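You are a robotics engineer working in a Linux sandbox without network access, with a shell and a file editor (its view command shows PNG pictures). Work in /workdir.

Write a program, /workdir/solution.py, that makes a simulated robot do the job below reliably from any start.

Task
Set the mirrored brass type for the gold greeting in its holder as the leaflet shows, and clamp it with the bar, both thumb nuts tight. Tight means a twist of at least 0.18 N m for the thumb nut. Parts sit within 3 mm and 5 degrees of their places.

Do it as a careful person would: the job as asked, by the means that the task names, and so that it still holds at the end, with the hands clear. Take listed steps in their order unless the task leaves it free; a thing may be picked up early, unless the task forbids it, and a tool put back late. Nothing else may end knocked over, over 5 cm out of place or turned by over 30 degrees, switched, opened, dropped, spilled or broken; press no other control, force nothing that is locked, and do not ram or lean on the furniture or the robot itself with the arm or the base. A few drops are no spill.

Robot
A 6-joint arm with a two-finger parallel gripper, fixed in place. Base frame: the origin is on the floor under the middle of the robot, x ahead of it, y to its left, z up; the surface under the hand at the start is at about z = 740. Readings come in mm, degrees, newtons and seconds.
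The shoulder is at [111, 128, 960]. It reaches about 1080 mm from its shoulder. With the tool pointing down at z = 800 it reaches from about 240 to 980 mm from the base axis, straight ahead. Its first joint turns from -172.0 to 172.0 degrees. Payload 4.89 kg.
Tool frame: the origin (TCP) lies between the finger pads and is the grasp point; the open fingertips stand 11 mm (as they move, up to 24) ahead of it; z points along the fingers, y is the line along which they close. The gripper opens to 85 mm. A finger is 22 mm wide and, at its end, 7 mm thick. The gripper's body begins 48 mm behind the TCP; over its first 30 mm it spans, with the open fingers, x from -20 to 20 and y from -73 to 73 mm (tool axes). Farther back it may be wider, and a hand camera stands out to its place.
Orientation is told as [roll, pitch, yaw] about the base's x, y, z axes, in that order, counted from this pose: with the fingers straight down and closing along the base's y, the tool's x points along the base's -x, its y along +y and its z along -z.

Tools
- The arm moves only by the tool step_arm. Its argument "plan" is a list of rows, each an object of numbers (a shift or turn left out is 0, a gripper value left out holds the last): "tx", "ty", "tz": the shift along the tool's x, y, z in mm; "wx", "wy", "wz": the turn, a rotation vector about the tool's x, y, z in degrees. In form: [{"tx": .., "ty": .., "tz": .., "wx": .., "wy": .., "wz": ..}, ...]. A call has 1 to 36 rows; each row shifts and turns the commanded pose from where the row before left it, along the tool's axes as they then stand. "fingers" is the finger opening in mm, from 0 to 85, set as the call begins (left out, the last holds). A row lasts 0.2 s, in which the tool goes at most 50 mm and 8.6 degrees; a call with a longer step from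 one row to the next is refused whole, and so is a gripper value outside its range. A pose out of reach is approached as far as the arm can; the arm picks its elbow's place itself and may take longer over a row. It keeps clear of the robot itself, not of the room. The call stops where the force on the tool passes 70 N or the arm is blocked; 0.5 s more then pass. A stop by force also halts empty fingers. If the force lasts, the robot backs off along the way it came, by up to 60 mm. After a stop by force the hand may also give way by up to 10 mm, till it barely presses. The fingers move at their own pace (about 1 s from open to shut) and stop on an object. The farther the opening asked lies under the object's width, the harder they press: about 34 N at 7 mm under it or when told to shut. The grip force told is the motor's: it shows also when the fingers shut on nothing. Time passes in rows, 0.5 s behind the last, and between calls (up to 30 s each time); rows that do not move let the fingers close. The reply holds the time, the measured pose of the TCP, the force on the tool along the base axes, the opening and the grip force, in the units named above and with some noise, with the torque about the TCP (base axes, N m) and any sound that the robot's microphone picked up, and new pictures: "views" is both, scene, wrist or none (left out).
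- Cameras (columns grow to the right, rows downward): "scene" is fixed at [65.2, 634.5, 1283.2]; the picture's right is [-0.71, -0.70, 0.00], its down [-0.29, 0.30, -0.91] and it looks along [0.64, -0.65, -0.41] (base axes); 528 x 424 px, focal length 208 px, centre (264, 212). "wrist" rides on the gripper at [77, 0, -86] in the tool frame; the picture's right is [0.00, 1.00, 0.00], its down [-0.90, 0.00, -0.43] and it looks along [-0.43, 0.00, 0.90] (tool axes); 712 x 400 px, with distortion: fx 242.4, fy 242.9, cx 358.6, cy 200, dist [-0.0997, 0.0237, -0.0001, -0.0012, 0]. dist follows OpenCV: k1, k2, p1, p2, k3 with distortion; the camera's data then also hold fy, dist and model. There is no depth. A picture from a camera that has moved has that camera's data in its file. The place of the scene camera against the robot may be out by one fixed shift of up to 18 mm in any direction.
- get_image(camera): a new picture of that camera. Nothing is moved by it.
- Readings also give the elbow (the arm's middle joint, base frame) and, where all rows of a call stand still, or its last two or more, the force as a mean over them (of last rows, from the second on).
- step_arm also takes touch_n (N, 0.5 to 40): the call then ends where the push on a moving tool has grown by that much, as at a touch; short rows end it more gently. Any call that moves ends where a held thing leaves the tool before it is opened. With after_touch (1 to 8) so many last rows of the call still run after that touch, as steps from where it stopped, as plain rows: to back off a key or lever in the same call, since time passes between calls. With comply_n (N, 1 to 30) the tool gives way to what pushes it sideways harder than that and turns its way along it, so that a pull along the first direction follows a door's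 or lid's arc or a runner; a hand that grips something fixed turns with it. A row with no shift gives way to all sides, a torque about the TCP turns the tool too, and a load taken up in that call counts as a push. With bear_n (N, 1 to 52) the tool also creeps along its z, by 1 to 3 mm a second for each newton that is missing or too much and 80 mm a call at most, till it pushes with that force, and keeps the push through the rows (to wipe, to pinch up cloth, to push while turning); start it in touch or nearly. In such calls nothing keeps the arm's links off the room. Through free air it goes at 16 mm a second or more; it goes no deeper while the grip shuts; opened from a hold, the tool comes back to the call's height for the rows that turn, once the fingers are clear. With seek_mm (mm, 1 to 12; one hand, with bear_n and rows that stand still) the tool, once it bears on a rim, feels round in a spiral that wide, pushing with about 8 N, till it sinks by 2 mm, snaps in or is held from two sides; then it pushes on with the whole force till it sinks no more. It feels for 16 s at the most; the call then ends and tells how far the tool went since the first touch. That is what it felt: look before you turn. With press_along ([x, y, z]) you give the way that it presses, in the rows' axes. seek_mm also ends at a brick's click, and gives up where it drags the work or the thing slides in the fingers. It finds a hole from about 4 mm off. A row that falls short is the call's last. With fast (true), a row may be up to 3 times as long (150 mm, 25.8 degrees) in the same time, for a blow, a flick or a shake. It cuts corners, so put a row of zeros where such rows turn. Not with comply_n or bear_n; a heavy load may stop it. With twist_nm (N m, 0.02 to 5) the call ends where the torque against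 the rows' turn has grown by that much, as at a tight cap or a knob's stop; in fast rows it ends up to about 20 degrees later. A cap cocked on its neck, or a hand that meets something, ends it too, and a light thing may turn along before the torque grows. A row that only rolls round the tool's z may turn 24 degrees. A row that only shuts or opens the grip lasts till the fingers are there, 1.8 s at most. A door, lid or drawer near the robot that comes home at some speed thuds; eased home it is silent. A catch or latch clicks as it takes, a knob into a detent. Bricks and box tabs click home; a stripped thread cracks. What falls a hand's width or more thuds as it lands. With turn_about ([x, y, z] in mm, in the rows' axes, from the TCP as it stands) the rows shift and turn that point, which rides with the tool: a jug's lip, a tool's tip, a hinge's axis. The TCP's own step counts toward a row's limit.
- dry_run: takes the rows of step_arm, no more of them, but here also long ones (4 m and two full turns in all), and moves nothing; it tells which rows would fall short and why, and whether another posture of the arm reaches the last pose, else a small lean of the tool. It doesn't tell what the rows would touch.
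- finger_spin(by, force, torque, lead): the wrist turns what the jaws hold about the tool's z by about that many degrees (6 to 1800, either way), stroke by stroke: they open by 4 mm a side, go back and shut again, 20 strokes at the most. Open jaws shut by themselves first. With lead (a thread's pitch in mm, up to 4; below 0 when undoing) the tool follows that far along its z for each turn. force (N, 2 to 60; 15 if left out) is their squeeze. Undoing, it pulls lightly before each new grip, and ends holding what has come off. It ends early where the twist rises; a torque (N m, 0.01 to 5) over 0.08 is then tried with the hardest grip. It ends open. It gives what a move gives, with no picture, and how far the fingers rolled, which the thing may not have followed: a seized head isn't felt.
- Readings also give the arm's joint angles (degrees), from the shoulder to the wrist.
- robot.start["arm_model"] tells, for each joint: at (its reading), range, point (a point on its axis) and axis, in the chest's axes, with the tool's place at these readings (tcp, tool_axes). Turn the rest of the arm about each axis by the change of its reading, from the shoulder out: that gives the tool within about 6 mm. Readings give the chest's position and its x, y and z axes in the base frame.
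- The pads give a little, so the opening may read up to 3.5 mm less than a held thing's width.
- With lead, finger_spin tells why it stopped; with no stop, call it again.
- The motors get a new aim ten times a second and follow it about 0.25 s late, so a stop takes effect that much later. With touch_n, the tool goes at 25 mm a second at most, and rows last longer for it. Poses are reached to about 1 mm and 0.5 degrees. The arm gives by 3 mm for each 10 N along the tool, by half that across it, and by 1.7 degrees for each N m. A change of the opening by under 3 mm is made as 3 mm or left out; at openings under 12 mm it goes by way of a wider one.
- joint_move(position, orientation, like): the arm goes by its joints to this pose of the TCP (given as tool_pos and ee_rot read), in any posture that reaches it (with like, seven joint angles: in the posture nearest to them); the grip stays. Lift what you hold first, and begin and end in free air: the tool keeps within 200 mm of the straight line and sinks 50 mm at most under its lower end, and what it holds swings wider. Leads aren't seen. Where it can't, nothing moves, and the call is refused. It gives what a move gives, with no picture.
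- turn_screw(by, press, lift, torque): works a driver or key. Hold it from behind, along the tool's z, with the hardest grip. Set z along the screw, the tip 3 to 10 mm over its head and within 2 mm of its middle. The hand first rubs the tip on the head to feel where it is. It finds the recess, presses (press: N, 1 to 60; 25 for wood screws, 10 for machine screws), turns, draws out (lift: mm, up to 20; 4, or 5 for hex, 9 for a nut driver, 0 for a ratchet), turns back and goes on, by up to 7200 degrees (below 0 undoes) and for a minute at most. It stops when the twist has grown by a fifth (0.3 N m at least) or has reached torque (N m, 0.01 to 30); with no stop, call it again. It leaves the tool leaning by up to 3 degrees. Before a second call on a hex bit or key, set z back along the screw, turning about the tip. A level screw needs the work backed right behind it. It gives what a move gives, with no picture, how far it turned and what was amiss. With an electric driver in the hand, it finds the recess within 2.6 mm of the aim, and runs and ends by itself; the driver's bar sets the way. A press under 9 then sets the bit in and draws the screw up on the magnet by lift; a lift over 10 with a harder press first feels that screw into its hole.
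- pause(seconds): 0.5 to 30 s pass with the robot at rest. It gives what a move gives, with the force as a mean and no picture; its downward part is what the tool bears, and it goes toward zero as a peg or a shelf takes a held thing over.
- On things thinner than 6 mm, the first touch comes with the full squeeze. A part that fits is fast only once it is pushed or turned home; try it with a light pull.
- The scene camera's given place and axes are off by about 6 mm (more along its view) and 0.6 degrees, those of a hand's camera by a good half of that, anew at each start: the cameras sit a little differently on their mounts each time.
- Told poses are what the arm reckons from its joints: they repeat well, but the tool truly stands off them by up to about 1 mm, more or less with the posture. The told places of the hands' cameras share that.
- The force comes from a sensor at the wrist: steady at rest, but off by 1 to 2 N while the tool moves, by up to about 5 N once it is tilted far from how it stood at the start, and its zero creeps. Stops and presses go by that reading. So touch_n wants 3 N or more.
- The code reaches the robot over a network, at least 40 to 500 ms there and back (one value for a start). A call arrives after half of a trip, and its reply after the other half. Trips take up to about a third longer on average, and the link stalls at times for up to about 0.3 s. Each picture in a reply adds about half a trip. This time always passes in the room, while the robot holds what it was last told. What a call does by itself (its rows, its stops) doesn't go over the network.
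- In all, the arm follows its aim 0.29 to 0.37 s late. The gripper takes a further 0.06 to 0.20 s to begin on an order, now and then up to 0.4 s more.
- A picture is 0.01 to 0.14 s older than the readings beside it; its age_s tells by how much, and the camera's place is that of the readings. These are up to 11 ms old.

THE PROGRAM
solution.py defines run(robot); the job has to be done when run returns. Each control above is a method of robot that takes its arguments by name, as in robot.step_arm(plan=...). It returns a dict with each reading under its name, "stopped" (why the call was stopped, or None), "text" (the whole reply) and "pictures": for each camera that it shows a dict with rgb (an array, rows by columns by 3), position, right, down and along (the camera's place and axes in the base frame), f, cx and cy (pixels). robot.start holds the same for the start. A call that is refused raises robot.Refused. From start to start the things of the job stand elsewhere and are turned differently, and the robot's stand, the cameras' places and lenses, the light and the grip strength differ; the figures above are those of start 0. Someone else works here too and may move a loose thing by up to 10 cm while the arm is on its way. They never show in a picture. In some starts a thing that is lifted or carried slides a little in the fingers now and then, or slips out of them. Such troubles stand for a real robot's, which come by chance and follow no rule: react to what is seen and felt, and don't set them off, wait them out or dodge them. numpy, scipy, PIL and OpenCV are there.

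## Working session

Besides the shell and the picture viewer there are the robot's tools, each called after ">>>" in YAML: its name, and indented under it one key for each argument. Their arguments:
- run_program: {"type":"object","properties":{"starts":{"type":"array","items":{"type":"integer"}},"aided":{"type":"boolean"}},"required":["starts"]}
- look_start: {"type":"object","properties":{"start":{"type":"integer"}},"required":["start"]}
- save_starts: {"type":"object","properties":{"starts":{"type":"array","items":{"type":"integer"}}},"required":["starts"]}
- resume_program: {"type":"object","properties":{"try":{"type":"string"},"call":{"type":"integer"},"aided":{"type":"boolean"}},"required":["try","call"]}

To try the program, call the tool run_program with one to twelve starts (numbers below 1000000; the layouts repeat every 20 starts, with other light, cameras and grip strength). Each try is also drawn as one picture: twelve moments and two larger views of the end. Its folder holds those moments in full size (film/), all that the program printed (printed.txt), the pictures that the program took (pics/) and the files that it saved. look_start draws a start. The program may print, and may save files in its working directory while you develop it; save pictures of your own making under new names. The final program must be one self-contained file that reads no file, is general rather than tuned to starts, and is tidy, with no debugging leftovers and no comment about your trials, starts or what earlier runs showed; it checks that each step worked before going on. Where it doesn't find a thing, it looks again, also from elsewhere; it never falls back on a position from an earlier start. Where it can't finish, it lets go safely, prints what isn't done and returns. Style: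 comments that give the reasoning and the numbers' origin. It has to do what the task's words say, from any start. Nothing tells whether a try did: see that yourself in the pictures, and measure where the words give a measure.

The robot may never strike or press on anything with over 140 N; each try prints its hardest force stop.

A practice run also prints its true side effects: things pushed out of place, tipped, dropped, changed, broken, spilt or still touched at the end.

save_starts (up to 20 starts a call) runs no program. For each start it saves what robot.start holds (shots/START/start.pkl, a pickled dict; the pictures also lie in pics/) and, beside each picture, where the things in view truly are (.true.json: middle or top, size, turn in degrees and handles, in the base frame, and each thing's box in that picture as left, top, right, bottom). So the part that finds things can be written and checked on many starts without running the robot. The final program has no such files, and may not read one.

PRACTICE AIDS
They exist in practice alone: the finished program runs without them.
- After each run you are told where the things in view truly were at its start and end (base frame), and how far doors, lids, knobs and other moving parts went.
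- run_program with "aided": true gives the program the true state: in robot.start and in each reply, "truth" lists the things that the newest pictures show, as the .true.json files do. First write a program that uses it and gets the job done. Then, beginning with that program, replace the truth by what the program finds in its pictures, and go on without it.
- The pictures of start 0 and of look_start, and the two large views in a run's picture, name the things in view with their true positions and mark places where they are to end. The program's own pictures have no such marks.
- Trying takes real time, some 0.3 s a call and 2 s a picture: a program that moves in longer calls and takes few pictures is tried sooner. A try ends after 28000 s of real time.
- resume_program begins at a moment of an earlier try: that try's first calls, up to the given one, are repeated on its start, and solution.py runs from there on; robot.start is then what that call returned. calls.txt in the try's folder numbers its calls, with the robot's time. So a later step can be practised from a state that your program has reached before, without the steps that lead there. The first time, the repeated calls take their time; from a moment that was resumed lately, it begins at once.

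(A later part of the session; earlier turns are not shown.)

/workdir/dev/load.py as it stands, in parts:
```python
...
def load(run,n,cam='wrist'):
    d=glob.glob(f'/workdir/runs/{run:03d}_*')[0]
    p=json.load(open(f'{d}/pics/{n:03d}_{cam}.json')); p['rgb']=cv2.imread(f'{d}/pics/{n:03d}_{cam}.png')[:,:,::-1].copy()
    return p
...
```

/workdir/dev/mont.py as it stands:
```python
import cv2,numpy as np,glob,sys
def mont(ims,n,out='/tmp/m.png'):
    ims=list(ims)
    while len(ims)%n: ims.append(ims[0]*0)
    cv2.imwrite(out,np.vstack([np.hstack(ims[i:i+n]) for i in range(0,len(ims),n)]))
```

View /tmp/m.png

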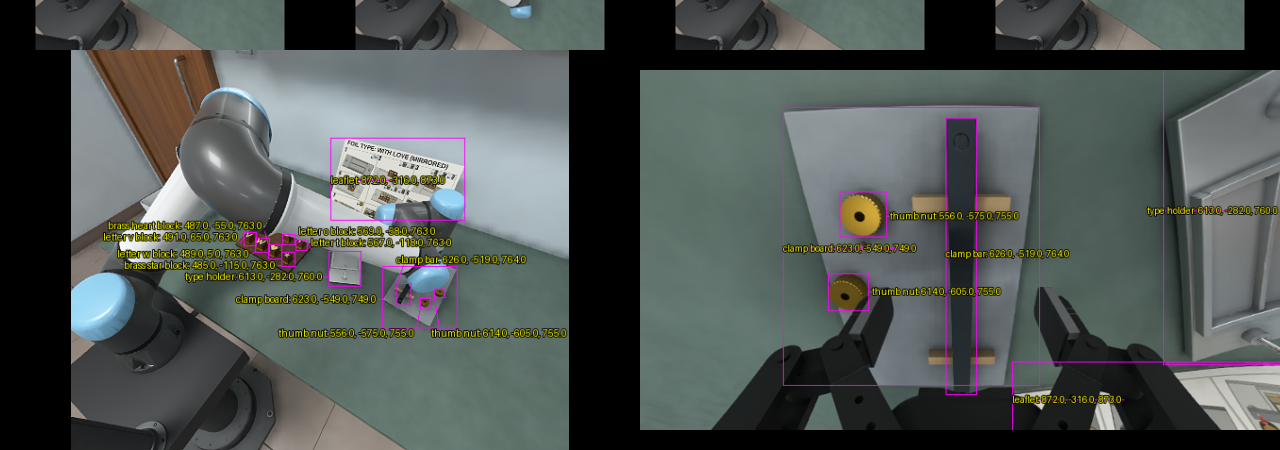

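```bash
cd /workdir/dev && cat > p1_parts.py <<'EOF'
"""Set the mirrored brass type for WITH LOVE in its holder and clamp it.

The leaflet's steps: star and W, then I, T, H in the upper row; L and O, then V, E, heart
in the lower row, each row filled from the right; the bar over the studs; two thumb nuts.

Everything is found with the wrist camera: roughly by colour and outline, then exactly by
fitting the edges of a model. Lengths are in mm and angles in degrees; a pose is a 4 x 4
matrix in the base frame. A part's own origin is the middle of its underside.
"""
import copy
import functools

import cv2
import numpy as np
from scipy.spatial.transform import Rotation

# ---------------------------------------------------------------------------------------
# The parts. Sizes were measured in close pictures with a calibrated camera.
# ---------------------------------------------------------------------------------------
BENCH = 740.0                       # height of the bench top, from the robot's description

WIDTH = {'star': 25, 'heart': 30, 'W': 36, 'V': 27, 'T': 26, 'O': 29, 'L': 21, 'K': 32,
         'I': 15, 'H': 28, 'E': 23, 'A': 31}            # in the order of the tray's pockets
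FOOT, HEAD = 40.0, 28.0             # a block's length at its foot and at its head
SHOULDER, NECK, FACE = 8.0, 30.0, 32.0                  # tops of foot, head and raised glyph
ROWS = ((1, ('star', 'W', 'I', 'T', 'H')), (-1, ('L', 'O', 'V', 'E', 'heart')))
TWO_WAY = ('I', 'H', 'O')           # glyphs that look the same after half a turn

TRAY, TRAY_TOP, POCKET_FLOOR = 250.0, 12.0, 7.0
POCKET = {name: (90.0 - 60 * (i % 4), 82.0 * (i // 4 - 1)) for i, name in enumerate(WIDTH)}

PLATE = (250.0, 104.0, 12.0)        # the holder's plate; the holder is the same end for end
CHANNEL_END, CHANNEL_SIDE, DIVIDER = 65.8, 42.7, 1.5    # inner faces of its walls
END_WALL_TOP, SIDE_WALL_TOP, DIVIDER_TOP = 19.0, 20.0, 17.0
STUD_X, STUD_TOP, COLLAR_TOP = 105.0, 40.0, 20.0

REST_BOARD = (150.0, 250.0, 9.0)    # the board on which bar and nuts are laid out
BAR = (232.0, 15.0, 10.0)
NUT_RADIUS, NUT_HEIGHT = 13.0, 12.0
PITCH = 1.0                         # the studs are 6 mm thick: M6


class GiveUp(Exception):
    """The job cannot be carried on; the text says why."""


# ---------------------------------------------------------------------------------------
# Poses
# ---------------------------------------------------------------------------------------
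UP = np.array([0.0, 0.0, 1.0])


def spin(vector):
    """Rotation matrix of a rotation vector in degrees."""
    return cv2.Rodrigues(np.radians(np.asarray(vector, float)))[0]


def spin_vector(matrix):
    return Rotation.from_matrix(matrix).as_rotvec(degrees=True)


def frame(position=(0, 0, 0), turn=(0, 0, 0)):
    """Pose from a position and a rotation matrix or vector."""
    pose = np.eye(4)
    pose[:3, :3] = turn if np.ndim(turn) == 2 else spin(turn)
    pose[:3, 3] = position
    return pose


def flat(x, y, z, yaw=0.0):
    return frame((x, y, z), (0, 0, yaw))


def shifted(pose, shift):
    """The pose moved along the base axes."""
    return frame(pose[:3, 3] + shift, pose[:3, :3])


def carry(pose, points):
    return np.asarray(points, float) @ pose[:3, :3].T + pose[:3, 3]


def local(pose, points):
    return (np.asarray(points, float) - pose[:3, 3]) @ pose[:3, :3]


def between(a, b):
    """Pose b in the axes of pose a."""
    return np.linalg.inv(a) @ b


def apart(a, b):
    """Level distance between two poses."""
    return float(np.linalg.norm(a[:2, 3] - b[:2, 3]))


def yaw_of(pose):
    return float(np.degrees(np.arctan2(pose[1, 0], pose[0, 0])))


def tilt_of(pose):
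    return float(np.degrees(np.arccos(np.clip(pose[2, 2], -1, 1))))


def wrap(angle):
    return (angle + 180.0) % 360.0 - 180.0


def unit(vector):
    return vector / (np.linalg.norm(vector, axis=-1, keepdims=True) + 1e-12)


def swing(start, end):
    """The shortest rotation vector that turns one unit vector into another."""
    axis = np.cross(start, end)
    return unit(axis) * np.degrees(np.arctan2(np.linalg.norm(axis), start @ end))


def box(x, y, z):
    """A box as its (low, high) corners; a single number is a size centred on the origin."""
    return np.array([sorted(s) if np.ndim(s) else (-s / 2, s / 2) for s in (x, y, z)], float).T


def box_distance(points, pose, corners):
    """Distance of points from a box, below zero inside it."""
    p = local(pose, points)
    out = np.maximum(corners[0] - p, p - corners[1])
    return np.linalg.norm(np.maximum(out, 0), axis=-1) + np.minimum(out.max(axis=-1), 0)


EOF
cat > p2_arm.py <<'EOF'
# ---------------------------------------------------------------------------------------
# The arm
# ---------------------------------------------------------------------------------------
FINGERS_DOWN = np.diag([-1.0, 1.0, -1.0])               # tool axes at roll = pitch = yaw = 0
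CAMERA_AT = np.array([77.0, 0.0, -86.0])                # in the tool frame


def tip_ahead(gap):
    """How far the fingertips stand ahead of the TCP: 11 mm open, 24.3 mm nearly shut.

    In between they ride on the arc of a 57 mm link."""
    return 24.4 - 57.0 * (1 - np.sqrt(1 - ((gap / 2 - 6.0) / 57.0) ** 2))


def hand_boxes(gap):
    """The room that the hand takes up, as boxes in the tool frame."""
    tip, boxes = tip_ahead(gap), []
    for s in (1, -1):
        boxes.append(box(22, (s * gap / 2, s * (gap / 2 + 7.5)), (tip - 38, tip)))
        boxes.append(box(24, (s * gap / 2, s * (gap / 2 + 14)), (tip - 38, tip - 20)))
        boxes.append(box(38, (s * max(gap / 2 - 12, 0), s * (gap / 2 + 26)), (-48, tip - 38)))
    boxes.append(box(76, 146, (-150, -48)))
    return boxes


def tool_pose(position, yaw, lean=(0, 0, 0)):
    """Fingers down, turned by yaw, then leant by a level rotation vector."""
    return frame(position, spin(lean) @ spin((0, 0, yaw)) @ FINGERS_DOWN)


def yaw_and_lean(tool):
    lean = swing(UP, -tool[:3, 2])
    return yaw_of(spin(-lean) @ tool[:3, :3] @ FINGERS_DOWN), lean


class Arm:
    """Moves to absolute poses by relative rows, and knows what the joints can reach."""

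    STEP_MM, STEP_DEG, MAX_ROWS = 45.0, 8.0, 36         # a little inside step_arm's limits

    def __init__(self, robot):
        self.robot = robot
        self.model = robot.start['arm_model']
        self.chest = frame(robot.start['chest position'], np.array(robot.start['chest axes']).T)
        self.mount = np.zeros(6)    # how the wrist camera truly sits against its told place
        self.read(robot.start)
        self.forget_aim()

    def read(self, reply):
        self.reply = reply
        turn = Rotation.from_euler('xyz', reply['ee_rot'], degrees=True).as_matrix()
        self.pose = frame(reply['tool_pos'], turn @ FINGERS_DOWN)
        self.gap = reply['finger_gap']
        self.force = np.array(reply['force'], float)
        self.joints = np.array(reply['joint angles'], float)

    # Rows add to the commanded pose, which is not told, and the tool lands about 0.3 mm and
    # 0.2 degrees off it. A small Kalman filter over the landings keeps track of that pose.
    def forget_aim(self):
        self.aim = self.pose.copy()
        self.doubt = np.diag([1.0, 1.0, 1.0, 0.1, 0.1, 0.1])

    def update_aim(self, before, landed_freely):
        spread = np.eye(6)
        spread[:3, 3:] = np.radians(np.cross(np.eye(3), self.aim[:3, 3] - before[:3, 3])).T
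        self.doubt = spread @ self.doubt @ spread.T + np.diag([3e-3] * 3 + [1e-5] * 3)
        if landed_freely:
            miss = np.r_[self.pose[:3, 3] - self.aim[:3, 3],
                         spin_vector(self.pose[:3, :3] @ self.aim[:3, :3].T)]
            if np.linalg.norm(miss[:3]) > 6 or np.linalg.norm(miss[3:]) > 2:
                return self.forget_aim()
            scatter = np.diag([0.1, 0.1, 0.2, 0.04, 0.04, 0.06])
            gain = self.doubt @ np.linalg.inv(self.doubt + scatter)
            step = gain @ miss
            self.aim = frame(self.aim[:3, 3] + step[:3], spin(step[3:]) @ self.aim[:3, :3])
            self.doubt = (np.eye(6) - gain) @ self.doubt

    def forward(self, joints):
        """Tool pose at these joint angles, and its change per degree of each joint."""
        total, axes, points = self.chest, [], []
        for angle, at, point, axis in zip(joints, self.model['at'], self.model['point'],
                                          self.model['axis']):
            axes.append(total[:3, :3] @ axis)
            points.append(carry(total, point))
            turn = spin(np.multiply(axis, angle - at))
            total = total @ frame(point - turn @ point, turn)
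        tool = total @ frame(self.model['tcp'], np.array(self.model['tool_axes']).T)
        return tool, np.vstack([np.radians(np.cross(axes, tool[:3, 3] - points)).T,
                                np.transpose(axes)])

    def solve(self, tool, start=None):
        """Joint angles for a tool pose in the present posture, or None if out of reach."""
        joints = np.array(self.joints if start is None else start)
        now, _ = self.forward(joints)
        swivel = wrap(np.degrees(np.arctan2(tool[1, 3], tool[0, 3] - 60)
                                 - np.arctan2(now[1, 3], now[0, 3] - 60)))
        joints[0] += swivel
        joints[3] = max(joints[3], 40)          # start from a bent elbow, off the singularity
        joints[6] += wrap(swivel - yaw_and_lean(tool)[0] + yaw_and_lean(now)[0])
        weight = np.array([1, 1, 1, 5, 5, 5.0])
        for _ in range(15):
            now, slope = self.forward(joints)
            miss = weight * np.r_[tool[:3, 3] - now[:3, 3], spin_vector(tool[:3, :3] @ now[:3, :3].T)]
            if np.linalg.norm(miss) < 0.5:
                break
            slope = weight[:, None] * slope
            step = slope.T @ np.linalg.solve(slope @ slope.T + 0.02 * np.eye(6), miss)
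            joints += step * min(1.0, 25 / np.abs(step).max())
        else:
            return None
        joints[6] = wrap(joints[6])
        # The model is good to 6 mm, which near full stretch is some 15 degrees of the elbow.
        margin = np.array([3, 3, 0, 18, 3, 3, 5.0])
        low, high = np.transpose(self.model['range'])
        if np.any(joints < low + margin - 1e-6) or np.any(joints > high - margin + 1e-6):
            return None
        return joints

    def line(self, start, end, step_mm, turns=0):
        """Poses along a straight line; turns adds whole turns to the short way round."""
        (yaw0, lean0), (yaw1, lean1) = yaw_and_lean(start), yaw_and_lean(end)
        turn = wrap(yaw1 - yaw0) + 360 * turns
        shift = end[:3, 3] - start[:3, 3]
        count = int(np.ceil(max(np.linalg.norm(shift) / step_mm, 0.01,
                                (abs(turn) + np.linalg.norm(lean1 - lean0)) / self.STEP_DEG)))
        return [tool_pose(start[:3, 3] + shift * s, yaw0 + turn * s, lean0 + (lean1 - lean0) * s)
                for s in np.arange(1, count + 1) / count]

    def run(self, poses, look=False, free=True, **options):
        """Go through the poses, one row each. Returns why the arm stopped, or None."""
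        for first in range(0, len(poses), self.MAX_ROWS):
            part, before, rows = poses[first:first + self.MAX_ROWS], self.aim, []
            for a, b in zip([before] + part, part):
                step = between(a, b)
                values = np.round(np.r_[step[:3, 3], spin_vector(step[:3, :3])], 5)
                rows.append(dict(zip(('tx', 'ty', 'tz', 'wx', 'wy', 'wz'), map(float, values))))
            last = first + self.MAX_ROWS >= len(poses)
            self.read(self.robot.step_arm(plan=rows, views='wrist' if look and last else 'none',
                                          **options))
            stopped = self.reply['stopped']
            if stopped and 'touch_n' in options and 'as much as was asked' in stopped:
                # The command then lies on the rows' line, as far along as the tool got.
                nearest = min(part, key=lambda p: np.linalg.norm(p[:3, 3] - self.pose[:3, 3]))
                way = unit(part[-1][:3, 3] - before[:3, 3])
                self.aim = shifted(nearest, way * (way @ (self.pose[:3, 3] - nearest[:3, 3])))
                self.doubt[:3, :3] += 0.5 * np.outer(way, way)
            elif stopped:
                self.forget_aim()
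            else:
                self.aim = part[-1]
                self.update_aim(before, free and last)
            if stopped:
                return stopped
        return None

    def move(self, *targets, step_mm=STEP_MM, look=False, **options):
        """Straight lines through the targets, turning the way that the last joint allows."""
        poses, here, joints = [], self.aim, self.joints
        for target in targets:
            there = self.solve(target, joints)
            turns = 0
            if there is not None:
                needed = (there[0] - joints[0]) - (there[6] - joints[6])
                turns = round((needed - wrap(yaw_and_lean(target)[0] - yaw_and_lean(here)[0])) / 360)
                joints = there
            # A still row keeps the lagging arm from cutting the corner or blurring the picture.
            poses += self.line(here, target, step_mm, turns) + [target]
            here = target
        return self.run(poses, look, **options)

    def feel(self, target, newtons, step_mm=2.0, **options):
        """Creep to the target; True if something was touched on the way."""
        return self.run(self.line(self.aim, target, step_mm), free=False, touch_n=newtons,
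                        **options) is not None

    def set_fingers(self, gap, look=False, free=False):
        """Open or shut on the spot and wait for it: the full stroke takes 1 s, 0.4 s late."""
        rows = 3 + int(abs(gap - self.gap) / 17)
        return self.run([self.aim] * rows, look, free, fingers=float(gap))

    def view(self):
        """The wrist picture of the last reply, or a new one."""
        if 'wrist' not in (self.reply.get('pictures') or {}):
            self.run([self.aim], look=True, free=False)
        return View(self.reply['pictures']['wrist'], self.pose, self.gap).mounted(self.mount)


EOF
cat > p3_view.py <<'EOF'
# ---------------------------------------------------------------------------------------
# Pictures and edge fitting
# ---------------------------------------------------------------------------------------
class View:
    """A picture with its camera, and with the hand that hides a part of it."""

    def __init__(self, picture, tool=None, gap=85.0):
        self.image = cv2.GaussianBlur(np.asarray(picture['rgb'], np.float32), (0, 0), 0.6)
        left, _, right = np.linalg.svd([picture['right'], picture['down'], picture['along']])
        self.told = self.camera = frame(picture['position'], (left @ right).T)
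        self.focal = np.array([picture['f'], picture.get('fy', picture['f'])], float)
        self.centre = np.array([picture['cx'], picture['cy']], float)
        self.lens = np.array(picture.get('dist', np.zeros(5)), float)
        self.tool = tool
        self.hand = [] if tool is None else [(tool, b + [[-1.5], [1.5]]) for b in hand_boxes(gap)]

    def mounted(self, mount):
        view = copy.copy(self)
        view.camera = self.told @ frame(mount[:3], mount[3:])
        return view

    @property
    def eye(self):
        return self.camera[:3, 3]

    def project(self, points):
        p = local(self.camera, points)
        depth = np.maximum(p[..., 2], 1.0)
        x, y = np.clip(p[..., 0] / depth, -4, 4), np.clip(p[..., 1] / depth, -4, 4)
        k1, k2, p1, p2, k3 = self.lens
        r = x * x + y * y
        gain = 1 + r * (k1 + r * (k2 + r * k3))
        return np.stack([x * gain + 2 * p1 * x * y + p2 * (r + 2 * x * x),
                         y * gain + 2 * p2 * x * y + p1 * (r + 2 * y * y)], -1) * self.focal + self.centre

    def on_level(self, pixels, z):
        """Where the rays of these pixels meet the height z."""
        pixels = np.asarray(pixels, float)
        matrix = np.array([[self.focal[0], 0, self.centre[0]], [0, self.focal[1], self.centre[1]], [0, 0, 1]])
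        ideal = cv2.undistortPointsIter(pixels.reshape(-1, 1, 2), matrix, self.lens, None, None,
                                        (cv2.TERM_CRITERIA_COUNT, 20, 0)).reshape(-1, 2)
        rays = np.c_[ideal, np.ones(len(ideal))] @ self.camera[:3, :3].T
        points = self.eye + rays * ((z - self.eye[2]) / np.minimum(rays[:, 2:], -0.05))
        return points.reshape(pixels.shape[:-1] + (3,))

    def sees(self, points, solids=(), border=3):
        """Which points are in the picture and not behind the hand or a (pose, box) solid."""
        pixels = self.project(points)
        size = np.array(self.image.shape[1::-1])
        seen = np.all((pixels >= border) & (pixels < size - 1 - border), axis=-1)
        seen &= local(self.camera, points)[..., 2] > 20
        for pose, corners in [*self.hand, *solids]:
            p = local(pose, points)
            way = local(pose, self.eye) - p + 1e-9
            near, far = (corners[0] + 0.3 - p) / way, (corners[1] - 0.3 - p) / way
            enter, leave = np.minimum(near, far).max(axis=-1), np.maximum(near, far).min(axis=-1)
            seen &= ~((leave > enter) & (leave > 0) & (enter < 1))
        return seen

    def sample(self, pixels, image=None):
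        pixels = pixels.astype(np.float32)
        return cv2.remap(self.image if image is None else image, pixels[..., 0], pixels[..., 1],
                         cv2.INTER_LINEAR)


EOF
cat > ex7.py <<'EOF'
def run(robot):
    import pickle
    arm=Arm(robot); out=[]
    T={t['name']:t for t in robot.start['truth']}
    st=T.get('brass heart block') or T.get('letter h block')
    yaw=st['yaw']; k='heart' if 'heart' in st['name'] else 'H'
    tray=flat(*st['centre'][:2],BENCH,yaw)@flat(-POCKET[k][0],-POCKET[k][1],0)
    def look(p,y,lean=(0,0,0)):
        p=np.array(p,float)
        while arm.solve(tool_pose(p,y,lean)) is None and np.hypot(*p[:2])>400: p[:2]*=.98
        s=arm.move(tool_pose(p,y,lean),look=True)
        out.append({k:arm.reply[k] for k in ('pictures','tool_pos','ee_rot','finger_gap','truth')})
        print(p.round(1),(arm.pose[:3,3]-p).round(1),s,np.abs(arm.joints-arm.solve(arm.pose)).max().round(1))
    for u in (0,300,600): look(carry(tray,(u,0,285)),yaw+90)
    pickle.dump(out,open('survey.pkl','wb'))
EOF
cat p1_parts.py p2_arm.py p3_view.py ex7.py > ../solution.py
cat > lib.py <<'EOF'
import glob as _g,pickle,json,sys,time
for _f in sorted(_g.glob('/workdir/dev/p[0-9]_*.py')): exec(compile(open(_f).read(),_f,'exec'))
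np.set_printoptions(precision=2,suppress=True,linewidth=200)
from mont import mont
class Fake:
    def __init__(s,n): s.start=pickle.load(open(f'/workdir/shots/{n}/start.pkl','rb'))
def pose_of(r): return frame(r['tool_pos'],Rotation.from_euler('xyz',r['ee_rot'],degrees=True).as_matrix()@FINGERS_DOWN)
def view_of(r): return View(r['pictures']['wrist'],pose_of(r),r['finger_gap'])
EOF
python3 -c "
from lib import *
a=Arm(Fake(7)); t=time.time()
print(a.solve(tool_pose([449.8,-250.3,764.1],.4)),time.time()-t)
print(a.solve(tool_pose([680.4,-249.8,960.7],0,(0,-25,0))))
for x in range(930,1000,10): print(x,a.solve(tool_pose([x,0,800],100)))
print([round(tip_ahead(g),1) for g in (85,60,40,28,15,0)])
"; grep touch ../runs/007_start7/printed.txt | cut -c1-40
```

```text
[-49.53  22.3    0.   130.05 152.35  90.   -49.92] 0.005255699157714844
[-39.23  18.97   0.   104.48 143.32  74.5  -36.48]
930 [  -8.88   63.94    0.     41.58  105.52   90.   -108.86]
940 [  -8.78   66.01    0.     37.4   103.42   90.   -108.76]
950 [  -8.68   68.32    0.     32.73  101.06   90.   -108.66]
960 [  -8.58   70.96    0.     27.37   98.34   90.   -108.56]
970 [  -8.49   74.37    0.     20.4    94.78   90.   -108.47]
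980 None
990 None
[np.float64(11.2), np.float64(19.1), np.float64(22.7), np.float64(23.8), np.float64(24.4), np.float64(24.1)]
touch85 [450.0, -250.2, 750.9] [-0.1, 0.
touch60 [450.5, -249.1, 759.1] [0.1, 0.1
touch40 [449.5, -250.3, 762.5] [0.1, 0.0
touch28 [449.8, -250.3, 764.1] [0.1, 0.0
touch15 [450.3, -249.4, 764.4] [0.1, 0.0
touch0 [449.8, -250.9, 764.2] [-0.3, -0.
```

>>> run_program:
  starts: [20,21,22,23,24,25,26,27,28,29,30,31]
  aided: true

```text
start 20: the program ran to its end; ended at 9 s after 3 calls; force stops 0; side effects: none; picture: runs/009_start20/film.png
truly, at the start (base frame, mm): type holder middle [686.0, 180.0, 760.0], turned 17.0 degrees; brass star block middle [510.0, 228.0, 756.0], turned -132.0 degrees; letter w block middle [441.0, 377.0, 763.0], turned -45.0 degrees; letter i block middle [434.0, 304.0, 756.0], turned 43.0 degrees; letter t block middle [583.0, 350.0, 763.0], turned -45.0 degrees; letter h block middle [599.0, 450.0, 763.0], turned -45.0 degrees; letter l block middle [499.0, 435.0, 763.0], turned -45.0 degrees; letter o block middle [541.0, 392.0, 763.0], turned -45.0 degrees; letter v block middle [398.0, 419.0, 763.0], turned -45.0 degrees; letter e block middle [556.0, 493.0, 763.0], turned -45.0 degrees; brass heart block middle [483.0, 334.0, 763.0], turned -45.0 degrees; clamp bar middle [874.0, 49.0, 764.0], turned 44.0 degrees; thumb nut middle [883.0, 135.0, 751.0], turned -102.0 degrees; thumb nut middle [1034.0, 71.0, 752.0], turned 170.0 degrees
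truly, at the end (base frame, mm): type holder middle [686.0, 180.0, 760.0], turned 17.0 degrees; brass star block middle [510.0, 228.0, 756.0], turned -132.0 degrees; letter w block middle [441.0, 377.0, 763.0], turned -45.0 degrees; letter i block middle [434.0, 304.0, 756.0], turned 43.0 degrees; letter t block middle [583.0, 350.0, 763.0], turned -45.0 degrees; letter h block middle [599.0, 450.0, 763.0], turned -45.0 degrees; letter l block middle [499.0, 435.0, 763.0], turned -45.0 degrees; letter o block middle [541.0, 392.0, 763.0], turned -45.0 degrees; letter v block middle [398.0, 419.0, 763.0], turned -45.0 degrees; letter e block middle [556.0, 493.0, 763.0], turned -45.0 degrees; brass heart block middle [483.0, 334.0, 763.0], turned -45.0 degrees; clamp bar middle [874.0, 49.0, 764.0], turned 44.0 degrees; thumb nut middle [883.0, 135.0, 751.0], turned -102.0 degrees; thumb nut middle [1034.0, 71.0, 752.0], turned 170.0 degrees; clamp board middle [894.0, 28.0, 749.0], turned -46.0 degrees
[ 519.8  413.2 1025. ] [-0.2  0.8  0.2] None 0.1
[ 731.9  201.1 1025. ] [ 0.1 -1.   0.4] None 0.1
[ 906.6  -10.6 1025. ] [-0.   0.  -0.5] None 0.3

start 21: the program ran to its end; ended at 9 s after 3 calls; force stops 0; side effects: none; picture: runs/009_start21/film.png
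truly, at the start (base frame, mm): type holder middle [666.0, 190.0, 760.0], turned 35.0 degrees; brass star block middle [505.0, 256.0, 763.0], turned -55.0 degrees; letter w block middle [436.0, 355.0, 763.0], turned -55.0 degrees; letter i block middle [639.0, 351.0, 763.0], turned -55.0 degrees; letter t block middle [572.0, 304.0, 763.0], turned -55.0 degrees; letter h block middle [605.0, 400.0, 763.0], turned -55.0 degrees; letter l block middle [503.0, 402.0, 763.0], turned -55.0 degrees; letter o block middle [538.0, 353.0, 763.0], turned -55.0 degrees; letter v block middle [402.0, 404.0, 763.0], turned -55.0 degrees; letter e block middle [570.0, 449.0, 763.0], turned -55.0 degrees; brass heart block middle [471.0, 306.0, 763.0], turned -55.0 degrees; clamp bar middle [862.0, 61.0, 764.0], turned 43.0 degrees; thumb nut middle [1020.0, 110.0, 746.0], turned 78.0 degrees; thumb nut middle [926.0, 197.0, 746.0], turned 139.0 degrees; clamp board middle [883.0, 39.0, 749.0], turned -47.0 degrees
truly, at the end (base frame, mm): type holder middle [666.0, 190.0, 760.0], turned 35.0 degrees; brass star block middle [505.0, 256.0, 763.0], turned -55.0 degrees; letter w block middle [436.0, 355.0, 763.0], turned -55.0 degrees; letter i block middle [639.0, 351.0, 763.0], turned -55.0 degrees; letter t block middle [572.0, 304.0, 763.0], turned -55.0 degrees; letter h block middle [605.0, 400.0, 763.0], turned -55.0 degrees; letter l block middle [503.0, 402.0, 763.0], turned -55.0 degrees; letter o block middle [538.0, 353.0, 763.0], turned -55.0 degrees; letter v block middle [402.0, 404.0, 763.0], turned -55.0 degrees; letter e block middle [570.0, 449.0, 763.0], turned -55.0 degrees; brass heart block middle [471.0, 306.0, 763.0], turned -55.0 degrees; clamp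 bar middle [862.0, 61.0, 764.0], turned 43.0 degrees; thumb nut middle [1020.0, 110.0, 746.0], turned 78.0 degrees; thumb nut middle [926.0, 197.0, 746.0], turned 139.0 degrees; clamp board middle [883.0, 39.0, 749.0], turned -47.0 degrees
[ 521.   377.6 1025. ] [-0.3  0.2 -0.7] None 0.1
[ 693.   131.9 1025. ] [ 0.5 -0.9  0. ] None 0.1
[ 865.1 -113.9 1025. ] [-0.9 -0.1  0. ] None 0.1

start 22: the program ran to its end; ended at 9 s after 3 calls; force stops 0; side effects: none; picture: runs/009_start22/film.png
truly, at the start (base frame, mm): type holder middle [682.0, 309.0, 760.0], turned 75.0 degrees; brass star block middle [485.0, 430.0, 763.0], turned -45.0 degrees; letter w block middle [401.0, 516.0, 763.0], turned -45.0 degrees; letter i block middle [601.0, 546.0, 763.0], turned -45.0 degrees; letter t block middle [543.0, 488.0, 763.0], turned -45.0 degrees; letter h block middle [559.0, 589.0, 763.0], turned -45.0 degrees; letter l block middle [459.0, 573.0, 763.0], turned -45.0 degrees; letter o block middle [501.0, 531.0, 763.0], turned -45.0 degrees; letter v block middle [358.0, 558.0, 763.0], turned -45.0 degrees; letter e block middle [517.0, 631.0, 763.0], turned -45.0 degrees; brass heart block middle [443.0, 473.0, 763.0], turned -45.0 degrees; clamp bar middle [866.0, 209.0, 764.0], turned 45.0 degrees; thumb nut middle [883.0, 94.0, 755.0], turned 102.0 degrees; thumb nut middle [907.0, 310.0, 755.0], turned -42.0 degrees
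truly, at the end (base frame, mm): type holder middle [682.0, 309.0, 760.0], turned 75.0 degrees; brass star block middle [485.0, 430.0, 763.0], turned -45.0 degrees; letter w block middle [401.0, 516.0, 763.0], turned -45.0 degrees; letter i block middle [601.0, 546.0, 763.0], turned -45.0 degrees; letter t block middle [543.0, 488.0, 763.0], turned -45.0 degrees; letter h block middle [559.0, 589.0, 763.0], turned -45.0 degrees; letter l block middle [459.0, 573.0, 763.0], turned -45.0 degrees; letter o block middle [501.0, 531.0, 763.0], turned -45.0 degrees; letter v block middle [358.0, 558.0, 763.0], turned -45.0 degrees; letter e block middle [517.0, 631.0, 763.0], turned -45.0 degrees; brass heart block middle [443.0, 473.0, 763.0], turned -45.0 degrees; clamp bar middle [866.0, 209.0, 764.0], turned 45.0 degrees; thumb nut middle [883.0, 94.0, 755.0], turned 102.0 degrees; thumb nut middle [907.0, 310.0, 755.0], turned -42.0 degrees; clamp board middle [887.0, 187.0, 749.0], turned -45.0 degrees
[ 479.8  552.2 1025. ] [-1.2  0.4 -0.1] None 0.1
[ 691.9  340.1 1025. ] [ 0.1 -1.2 -0.2] None 0.1
[ 904.   127.9 1025. ] [ 0.6 -0.1 -0.9] None 0.1

start 23: the program ran to its end; ended at 7 s after 3 calls; force stops 0; side effects: none; picture: runs/009_start23/film.png
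truly, at the start (base frame, mm): type holder middle [663.0, 270.0, 760.0], turned -149.0 degrees; brass star block middle [528.0, 351.0, 763.0], turned -39.0 degrees; letter w block middle [435.0, 427.0, 763.0], turned -39.0 degrees; letter i block middle [632.0, 479.0, 763.0], turned -39.0 degrees; letter t block middle [580.0, 415.0, 763.0], turned -39.0 degrees; letter h block middle [586.0, 517.0, 763.0], turned -39.0 degrees; letter l block middle [487.0, 491.0, 763.0], turned -39.0 degrees; letter o block middle [534.0, 453.0, 763.0], turned -39.0 degrees; letter v block middle [389.0, 465.0, 763.0], turned -39.0 degrees; letter e block middle [539.0, 554.0, 763.0], turned -39.0 degrees; brass heart block middle [482.0, 389.0, 763.0], turned -39.0 degrees; clamp bar middle [881.0, 133.0, 764.0], turned 46.0 degrees; thumb nut middle [1008.0, 132.0, 755.0], turned -34.0 degrees; thumb nut middle [971.0, 77.0, 755.0], turned 146.0 degrees; letter k block middle [441.0, 529.0, 763.0], turned -39.0 degrees; type board middle [510.0, 472.0, 746.0], turned -39.0 degrees
truly, at the end (base frame, mm): type holder middle [663.0, 270.0, 760.0], turned -149.0 degrees; brass star block middle [528.0, 351.0, 763.0], turned -39.0 degrees; letter w block middle [435.0, 427.0, 763.0], turned -39.0 degrees; letter i block middle [632.0, 479.0, 763.0], turned -39.0 degrees; letter t block middle [580.0, 415.0, 763.0], turned -39.0 degrees; letter h block middle [586.0, 517.0, 763.0], turned -39.0 degrees; letter l block middle [487.0, 491.0, 763.0], turned -39.0 degrees; letter o block middle [534.0, 453.0, 763.0], turned -39.0 degrees; letter v block middle [389.0, 465.0, 763.0], turned -39.0 degrees; letter e block middle [539.0, 554.0, 763.0], turned -39.0 degrees; brass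 heart block middle [482.0, 389.0, 763.0], turned -39.0 degrees; clamp bar middle [881.0, 133.0, 764.0], turned 46.0 degrees; thumb nut middle [1008.0, 132.0, 755.0], turned -34.0 degrees; thumb nut middle [971.0, 77.0, 755.0], turned 146.0 degrees; clamp board middle [903.0, 113.0, 749.0], turned -44.0 degrees; leaflet middle [905.0, 466.0, 873.0], turned -45.0 degrees
[ 510.3  471.6 1025. ] [0.4 0.2 0.4] None 0.0
[ 743.4  282.8 1025. ] [-0.6  0.5 -1.2] None 0.1
[ 900.8   86.7 1025. ] [-0.5  0.2  0.2] None 0.1

start 24: the program ran to its end; ended at 8 s after 3 calls; force stops 0; side effects: none; picture: runs/009_start24/film.png
truly, at the start (base frame, mm): type holder middle [626.0, 293.0, 760.0], turned 94.0 degrees; brass star block middle [451.0, 396.0, 763.0], turned -48.0 degrees; letter w block middle [371.0, 486.0, 763.0], turned -48.0 degrees; letter i block middle [574.0, 505.0, 763.0], turned -48.0 degrees; letter t block middle [513.0, 450.0, 763.0], turned -48.0 degrees; letter h block middle [534.0, 550.0, 763.0], turned -48.0 degrees; letter l block middle [433.0, 540.0, 763.0], turned -48.0 degrees; letter o block middle [473.0, 495.0, 763.0], turned -48.0 degrees; letter v block middle [332.0, 530.0, 763.0], turned -48.0 degrees; letter e block middle [494.0, 595.0, 763.0], turned -48.0 degrees; brass heart block middle [411.0, 441.0, 763.0], turned -48.0 degrees; clamp bar middle [847.0, 168.0, 764.0], turned 47.0 degrees; thumb nut middle [932.0, 191.0, 755.0], turned 40.0 degrees; thumb nut middle [978.0, 165.0, 755.0], turned 139.0 degrees; orange t-shirt middle [108.0, 770.0, 776.0], its own corners (two of the hem, then the upper outer ends) [[167.0, 717.0, 745.0], [110.0, 762.0, 745.0], [143.0, 874.0, 745.0], [92.0, 677.0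, 745.0]], the middle of its top edge [65.0, 845.0, 749.0], 20% lying open; garment tub middle [117.0, 774.0, 782.0], turned 45.0 degrees
truly, at the end (base frame, mm): type holder middle [626.0, 293.0, 760.0], turned 94.0 degrees; brass star block middle [451.0, 396.0, 763.0], turned -48.0 degrees; letter w block middle [371.0, 486.0, 763.0], turned -48.0 degrees; letter i block middle [574.0, 505.0, 763.0], turned -48.0 degrees; letter t block middle [513.0, 450.0, 763.0], turned -48.0 degrees; letter h block middle [534.0, 550.0, 763.0], turned -48.0 degrees; letter l block middle [433.0, 540.0, 763.0], turned -48.0 degrees; letter o block middle [473.0, 495.0, 763.0], turned -48.0 degrees; letter v block middle [332.0, 530.0, 763.0], turned -48.0 degrees; letter e block middle [494.0, 595.0, 763.0], turned -48.0 degrees; brass heart block middle [411.0, 441.0, 763.0], turned -48.0 degrees; clamp bar middle [847.0, 168.0, 764.0], turned 47.0 degrees; thumb nut middle [932.0, 191.0, 755.0], turned 40.0 degrees; thumb nut middle [978.0, 165.0, 755.0], turned 139.0 degrees; clamp board middle [869.0, 147.0, 749.0], turned -43.0 degrees
[ 451.9  518.2 1025. ] [ 0.5 -0.5 -0.2] None 0.0
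[ 652.6  295.2 1025. ] [0.2 0.4 0.7] None 0.1
[ 853.3   72.3 1025. ] [-0.3 -0.3  0.8] None 0.1

start 25: the program ran to its end; ended at 7 s after 3 calls; force stops 0; side effects: none; picture: runs/009_start25/film.png
truly, at the start (base frame, mm): type holder middle [712.0, 275.0, 760.0], turned 67.0 degrees; brass star block middle [561.0, 398.0, 763.0], turned -45.0 degrees; letter w block middle [476.0, 483.0, 763.0], turned -45.0 degrees; letter i block middle [740.0, 511.0, 756.0], turned -32.0 degrees; letter t block middle [619.0, 456.0, 763.0], turned -45.0 degrees; letter h block middle [634.0, 556.0, 763.0], turned -45.0 degrees; letter l block middle [534.0, 541.0, 763.0], turned -45.0 degrees; letter o block middle [576.0, 499.0, 763.0], turned -45.0 degrees; letter v block middle [433.0, 525.0, 763.0], turned -45.0 degrees; letter e block middle [592.0, 599.0, 763.0], turned -45.0 degrees; brass heart block middle [518.0, 441.0, 763.0], turned -45.0 degrees; clamp bar middle [902.0, 173.0, 764.0], turned 45.0 degrees; thumb nut middle [1030.0, 183.0, 755.0], turned -151.0 degrees; thumb nut middle [951.0, 66.0, 752.0], turned -165.0 degrees; type board middle [555.0, 520.0, 746.0], turned -45.0 degrees; letter k block middle [491.0, 583.0, 763.0], turned -45.0 degrees
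truly, at the end (base frame, mm): type holder middle [712.0, 275.0, 760.0], turned 67.0 degrees; brass star block middle [561.0, 398.0, 763.0], turned -45.0 degrees; letter w block middle [476.0, 483.0, 763.0], turned -45.0 degrees; letter i block middle [740.0, 511.0, 756.0], turned -32.0 degrees; letter t block middle [619.0, 456.0, 763.0], turned -45.0 degrees; letter h block middle [634.0, 556.0, 763.0], turned -45.0 degrees; letter l block middle [534.0, 541.0, 763.0], turned -45.0 degrees; letter o block middle [576.0, 499.0, 763.0], turned -45.0 degrees; letter v block middle [433.0, 525.0, 763.0], turned -45.0 degrees; letter e block middle [592.0, 599.0, 763.0], turned -45.0 degrees; brass heart block middle [518.0, 441.0, 763.0], turned -45.0 degrees; clamp bar middle [902.0, 173.0, 764.0], turned 45.0 degrees; thumb nut middle [1030.0, 183.0, 755.0], turned -151.0 degrees; thumb nut middle [951.0, 66.0, 752.0], turned -165.0 degrees; clamp board middle [923.0, 152.0, 749.0], turned -45.0 degrees
[ 554.8  520.2 1025. ] [-0.4  0.1 -0.6] None 0.1
[ 766.9  308.1 1025. ] [ 0.1 -0.4  0.4] None 0.0
[ 903.    88.5 1025. ] [-0.1  0.4 -0.5] None 0.1

start 26: the program ran to its end; ended at 8 s after 3 calls; force stops 0; side effects: none; picture: runs/009_start26/film.png
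truly, at the start (base frame, mm): type holder middle [683.0, -271.0, 760.0], turned 86.0 degrees; brass star block middle [504.0, -48.0, 763.0], turned -98.0 degrees; letter w block middle [521.0, 71.0, 763.0], turned -98.0 degrees; letter i block middle [666.0, -72.0, 763.0], turned -98.0 degrees; letter t block middle [585.0, -60.0, 763.0], turned -98.0 degrees; letter h block middle [674.0, -13.0, 763.0], turned -98.0 degrees; letter l block middle [602.0, 59.0, 763.0], turned -98.0 degrees; letter o block middle [593.0, -1.0, 763.0], turned -98.0 degrees; letter v block middle [530.0, 130.0, 763.0], turned -98.0 degrees; letter e block middle [683.0, 47.0, 763.0], turned -98.0 degrees; brass heart block middle [512.0, 11.0, 763.0], turned -98.0 degrees; clamp bar middle [609.0, -488.0, 764.0], turned 6.0 degrees; thumb nut middle [563.0, -531.0, 755.0], turned -161.0 degrees; thumb nut middle [732.0, -566.0, 755.0], turned 136.0 degrees; clamp board middle [613.0, -518.0, 749.0], turned -84.0 degrees; leaflet middle [868.0, -254.0, 873.0], turned -92.0 degrees
truly, at the end (base frame, mm): type holder middle [683.0, -271.0, 760.0], turned 86.0 degrees; brass star block middle [504.0, -48.0, 763.0], turned -98.0 degrees; letter w block middle [521.0, 71.0, 763.0], turned -98.0 degrees; letter i block middle [666.0, -72.0, 763.0], turned -98.0 degrees; letter t block middle [585.0, -60.0, 763.0], turned -98.0 degrees; letter h block middle [674.0, -13.0, 763.0], turned -98.0 degrees; letter l block middle [602.0, 59.0, 763.0], turned -98.0 degrees; letter o block middle [593.0, -1.0, 763.0], turned -98.0 degrees; letter v block middle [530.0, 130.0, 763.0], turned -98.0 degrees; letter e block middle [683.0, 47.0, 763.0], turned -98.0 degrees; brass heart block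 middle [512.0, 11.0, 763.0], turned -98.0 degrees; clamp bar middle [609.0, -488.0, 764.0], turned 6.0 degrees; thumb nut middle [563.0, -531.0, 755.0], turned -161.0 degrees; thumb nut middle [732.0, -566.0, 755.0], turned 136.0 degrees; clamp board middle [613.0, -518.0, 749.0], turned -84.0 degrees
[ 597.4   29.3 1025. ] [0.1 0.6 0.4] None 0.0
[ 555.6 -267.8 1025. ] [-0.9 -0.6  0.3] None 0.1
[ 513.9 -564.9 1025. ] [ 1.  -0.6  0.4] None 0.1

start 27: the program ran to its end; ended at 7 s after 3 calls; force stops 0; side effects: none; picture: runs/009_start27/film.png
truly, at the start (base frame, mm): type holder middle [613.0, -282.0, 760.0], turned 23.0 degrees; brass star block middle [485.0, -116.0, 763.0], turned -92.0 degrees; letter w block middle [489.0, 4.0, 763.0], turned -92.0 degrees; letter i block middle [649.0, -121.0, 763.0], turned -92.0 degrees; letter t block middle [567.0, -118.0, 763.0], turned -92.0 degrees; letter h block middle [651.0, -61.0, 763.0], turned -92.0 degrees; letter l block middle [735.0, -14.0, 750.0], turned -4.0 degrees; letter o block middle [569.0, -58.0, 763.0], turned -92.0 degrees; letter v block middle [491.0, 64.0, 763.0], turned -92.0 degrees; letter e block middle [653.0, -1.0, 763.0], turned -92.0 degrees; brass heart block middle [487.0, -56.0, 763.0], turned -92.0 degrees; clamp bar middle [626.0, -519.0, 764.0], turned -6.0 degrees; thumb nut middle [613.0, -606.0, 755.0], turned -45.0 degrees; thumb nut middle [555.0, -575.0, 755.0], turned -64.0 degrees; orange t-shirt middle [521.0, 418.0, 776.0], its own corners (two of the hem, then the upper outer ends) [[525.0, 339.0, 745.0], [517.0, 411.0, 745.0], [619.0, 467.0, 745.0], [444.0, 363.0, 745.0]], the middle of its top edge [543.0, 502.0, 749.0], 20%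 lying open; garment tub middle [530.0, 415.0, 782.0], turned 0.0 degrees
truly, at the end (base frame, mm): type holder middle [613.0, -282.0, 760.0], turned 23.0 degrees; brass star block middle [485.0, -116.0, 763.0], turned -92.0 degrees; letter i block middle [649.0, -121.0, 763.0], turned -92.0 degrees; letter t block middle [567.0, -118.0, 763.0], turned -92.0 degrees; letter h block middle [651.0, -61.0, 763.0], turned -92.0 degrees; letter l block middle [735.0, -14.0, 750.0], turned -4.0 degrees; letter o block middle [569.0, -58.0, 763.0], turned -92.0 degrees; letter e block middle [653.0, -1.0, 763.0], turned -92.0 degrees; clamp bar middle [626.0, -519.0, 764.0], turned -6.0 degrees; thumb nut middle [613.0, -606.0, 755.0], turned -45.0 degrees; thumb nut middle [555.0, -575.0, 755.0], turned -64.0 degrees; clamp board middle [622.0, -549.0, 749.0], turned -96.0 degrees
[ 570.   -28.9 1025. ] [-1.  -0.2  0.1] None 0.1
[ 559.5 -328.7 1025. ] [0.4 0.4 0.1] None 0.1
[ 549.1 -628.5 1025. ] [-1.1  0.2 -0.6] None 0.1

start 28: the program ran to its end; ended at 9 s after 3 calls; force stops 0; side effects: none; picture: runs/009_start28/film.png
truly, at the start (base frame, mm): type holder middle [415.0, 553.0, 760.0], turned -65.0 degrees; brass star block middle [122.0, 473.0, 756.0], turned 90.0 degrees; letter w block middle [95.0, 528.0, 763.0], turned 0.0 degrees; letter i block middle [215.0, 692.0, 763.0], turned 0.0 degrees; letter t block middle [215.0, 610.0, 763.0], turned 0.0 degrees; letter h block middle [155.0, 692.0, 763.0], turned 0.0 degrees; letter l block middle [95.0, 610.0, 763.0], turned 0.0 degrees; letter o block middle [155.0, 610.0, 763.0], turned 0.0 degrees; letter v block middle [35.0, 528.0, 763.0], turned 0.0 degrees;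 letter e block middle [95.0, 692.0, 763.0], turned 0.0 degrees; brass heart block middle [155.0, 528.0, 763.0], turned 0.0 degrees; clamp bar middle [616.0, 623.0, 764.0], turned 90.0 degrees; thumb nut middle [730.0, 635.0, 751.0], turned -30.0 degrees; thumb nut middle [558.0, 745.0, 746.0], turned -13.0 degrees
truly, at the end (base frame, mm): type holder middle [415.0, 553.0, 760.0], turned -65.0 degrees; brass star block middle [122.0, 473.0, 756.0], turned 90.0 degrees; letter w block middle [95.0, 528.0, 763.0], turned 0.0 degrees; letter i block middle [215.0, 692.0, 763.0], turned 0.0 degrees; letter t block middle [215.0, 610.0, 763.0], turned 0.0 degrees; letter h block middle [155.0, 692.0, 763.0], turned 0.0 degrees; letter l block middle [95.0, 610.0, 763.0], turned 0.0 degrees; letter o block middle [155.0, 610.0, 763.0], turned 0.0 degrees; letter v block middle [35.0, 528.0, 763.0], turned 0.0 degrees; letter e block middle [95.0, 692.0, 763.0], turned 0.0 degrees; brass heart block middle [155.0, 528.0, 763.0], turned 0.0 degrees; clamp bar middle [616.0, 623.0, 764.0], turned 90.0 degrees; thumb nut middle [730.0, 635.0, 751.0], turned -30.0 degrees; thumb nut middle [558.0, 745.0, 746.0], turned -13.0 degrees; clamp board middle [646.0, 622.0, 749.0], turned 0.0 degrees; leaflet middle [410.0, 870.0, 873.0], turned 0.0 degrees
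[ 125.  610. 1025.] [-0.4  0.5  0. ] None 0.0
[ 425.  610. 1025.] [ 0.8 -1.6  0.3] None 0.1
[ 682.4  574.1 1025. ] [ 0.2  0.5 -0.2] None 0.1

start 29: the program ran to its end; ended at 8 s after 3 calls; force stops 0; side effects: none; picture: runs/009_start29/film.png
truly, at the start (base frame, mm): type holder middle [677.0, 328.0, 760.0], turned -122.0 degrees; brass star block middle [472.0, 455.0, 763.0], turned -47.0 degrees; letter w block middle [389.0, 543.0, 763.0], turned -47.0 degrees; letter i block middle [591.0, 568.0, 763.0], turned -47.0 degrees; letter t block middle [531.0, 511.0, 763.0], turned -47.0 degrees; letter h block middle [550.0, 611.0, 763.0], turned -47.0 degrees; letter l block middle [449.0, 599.0, 763.0], turned -47.0 degrees; letter o block middle [490.0, 555.0, 763.0], turned -47.0 degrees; letter v block middle [348.0, 586.0, 763.0], turned -47.0 degrees; letter e block middle [509.0, 655.0, 763.0], turned -47.0 degrees; brass heart block middle [431.0, 499.0, 763.0], turned -47.0 degrees; clamp bar middle [838.0, 230.0, 764.0], turned 52.0 degrees; thumb nut middle [921.0, 263.0, 755.0], turned 80.0 degrees; thumb nut middle [824.0, 296.0, 752.0], turned 92.0 degrees; letter k block middle [408.0, 642.0, 763.0], turned -47.0 degrees; type board middle [470.0, 577.0, 746.0], turned -47.0 degrees
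truly, at the end (base frame, mm): type holder middle [677.0, 328.0, 760.0], turned -122.0 degrees; brass star block middle [472.0, 455.0, 763.0], turned -47.0 degrees; letter w block middle [389.0, 543.0, 763.0], turned -47.0 degrees; letter i block middle [591.0, 568.0, 763.0], turned -47.0 degrees; letter t block middle [531.0, 511.0, 763.0], turned -47.0 degrees; letter h block middle [550.0, 611.0, 763.0], turned -47.0 degrees; letter l block middle [449.0, 599.0, 763.0], turned -47.0 degrees; letter o block middle [490.0, 555.0, 763.0], turned -47.0 degrees; letter v block middle [348.0, 586.0, 763.0], turned -47.0 degrees; letter e block middle [509.0, 655.0, 763.0], turned -47.0 degrees; brass heart block middle [431.0, 499.0, 763.0], turned -47.0 degrees; clamp bar middle [838.0, 230.0, 764.0], turned 52.0 degrees; thumb nut middle [921.0, 263.0, 755.0], turned 80.0 degrees; thumb nut middle [824.0, 296.0, 752.0], turned 92.0 degrees; clamp board middle [862.0, 212.0, 749.0], turned -38.0 degrees
[ 470.5  576.9 1025. ] [-0.5 -0.2 -0.2] None 0.0
[ 675.1  357.5 1025. ] [-0.  -0.8  0.1] None 0.1
[ 879.7  138.1 1025. ] [-0.4 -0.4  0.1] None 0.1

start 30: the program ran to its end; ended at 9 s after 3 calls; force stops 0; side effects: none; picture: runs/009_start30/film.png
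truly, at the start (base frame, mm): type holder middle [317.0, 619.0, 760.0], turned -45.0 degrees; brass star block middle [106.0, 521.0, 763.0], turned 0.0 degrees; letter w block middle [-14.0, 521.0, 763.0], turned 0.0 degrees; letter i block middle [106.0, 685.0, 763.0], turned 0.0 degrees; letter t block middle [106.0, 603.0, 763.0], turned 0.0 degrees; letter h block middle [46.0, 685.0, 763.0], turned 0.0 degrees; letter l block middle [-14.0, 603.0, 763.0], turned 0.0 degrees; letter o block middle [46.0, 603.0, 763.0], turned 0.0 degrees; letter v block middle [-74.0, 521.0, 763.0], turned 0.0 degrees; letter e block middle [-14.0, 685.0, 763.0], turned 0.0 degrees; brass heart block middle [46.0, 521.0, 763.0], turned 0.0 degrees; clamp bar middle [519.0, 608.0, 764.0], turned 88.0 degrees; thumb nut middle [555.0, 596.0, 755.0], turned 4.0 degrees; thumb nut middle [613.0, 605.0, 755.0], turned 35.0 degrees; type board middle [16.0, 603.0, 746.0], turned 0.0 degrees; leaflet middle [308.0, 867.0, 873.0], turned -1.0 degrees
truly, at the end (base frame, mm): type holder middle [317.0, 619.0, 760.0], turned -45.0 degrees; brass star block middle [106.0, 521.0, 763.0], turned 0.0 degrees; letter w block middle [-14.0, 521.0, 763.0], turned 0.0 degrees; letter i block middle [106.0, 685.0, 763.0], turned 0.0 degrees; letter t block middle [106.0, 603.0, 763.0], turned 0.0 degrees; letter h block middle [46.0, 685.0, 763.0], turned 0.0 degrees; letter l block middle [-14.0, 603.0, 763.0], turned 0.0 degrees; letter o block middle [46.0, 603.0, 763.0], turned 0.0 degrees; letter v block middle [-74.0, 521.0, 763.0], turned 0.0 degrees; letter e block middle [-14.0, 685.0, 763.0], turned 0.0 degrees; brass heart block middle [46.0, 521.0, 763.0], turned 0.0 degrees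; clamp bar middle [519.0, 608.0, 764.0], turned 88.0 degrees; thumb nut middle [555.0, 596.0, 755.0], turned 4.0 degrees; thumb nut middle [613.0, 605.0, 755.0], turned 35.0 degrees; clamp board middle [549.0, 607.0, 749.0], turned -2.0 degrees; leaflet middle [308.0, 867.0, 873.0], turned -1.0 degrees
[  16.  603. 1025.] [-0.2  0.2 -0.4] None 0.1
[ 316.  603. 1025.] [0.3 0.  0.3] None 0.0
[ 616.  603. 1025.] [-0.2 -0.2  0.2] None 0.1

start 31: the program ran to its end; ended at 10 s after 3 calls; force stops 0; side effects: none; picture: runs/009_start31/film.png
truly, at the start (base frame, mm): type holder middle [618.0, -278.0, 760.0], turned -3.0 degrees; brass star block middle [516.0, -137.0, 763.0], turned -86.0 degrees; letter w block middle [507.0, -18.0, 763.0], turned -86.0 degrees; letter i block middle [680.0, -125.0, 763.0], turned -86.0 degrees; letter t block middle [598.0, -131.0, 763.0], turned -86.0 degrees; letter h block middle [675.0, -65.0, 763.0], turned -86.0 degrees; letter l block middle [589.0, -11.0, 763.0], turned -86.0 degrees; letter o block middle [594.0, -71.0, 763.0], turned -86.0 degrees; letter v block middle [503.0, 42.0, 763.0], turned -86.0 degrees; letter e block middle [671.0, -5.0, 763.0], turned -86.0 degrees; brass heart block middle [512.0, -78.0, 763.0], turned -86.0 degrees; clamp bar middle [605.0, -519.0, 764.0], turned -8.0 degrees; thumb nut middle [709.0, -633.0, 755.0], turned -15.0 degrees; thumb nut middle [634.0, -485.0, 755.0], turned -14.0 degrees
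truly, at the end (base frame, mm): type holder middle [618.0, -278.0, 760.0], turned -3.0 degrees; brass star block middle [516.0, -137.0, 763.0], turned -86.0 degrees; letter w block middle [507.0, -18.0, 763.0], turned -86.0 degrees; letter i block middle [680.0, -125.0, 763.0], turned -86.0 degrees; letter t block middle [598.0, -131.0, 763.0], turned -86.0 degrees; letter h block middle [675.0, -65.0, 763.0], turned -86.0 degrees; letter l block middle [589.0, -11.0, 763.0], turned -86.0 degrees; letter o block middle [594.0, -71.0, 763.0], turned -86.0 degrees; letter v block middle [503.0, 42.0, 763.0], turned -86.0 degrees; letter e block middle [671.0, -5.0, 763.0], turned -86.0 degrees; brass heart block middle [512.0, -78.0, 763.0], turned -86.0 degrees; clamp bar middle [605.0, -519.0, 764.0], turned -8.0 degrees; thumb nut middle [709.0, -633.0, 755.0], turned -15.0 degrees; thumb nut middle [634.0, -485.0, 755.0], turned -14.0 degrees; clamp board middle [601.0, -549.0, 749.0], turned -98.0 degrees; leaflet middle [874.0, -334.0, 873.0], turned -90.0 degrees
[ 591.7  -42.4 1025. ] [-0.4  0.6 -0.4] None 0.1
[ 612.6 -341.6 1025. ] [-0.  -0.3 -0.6] None 0.0
[ 620.9 -628.1 1025. ] [-0.5 -0.1 -0.1] None 0.2
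```

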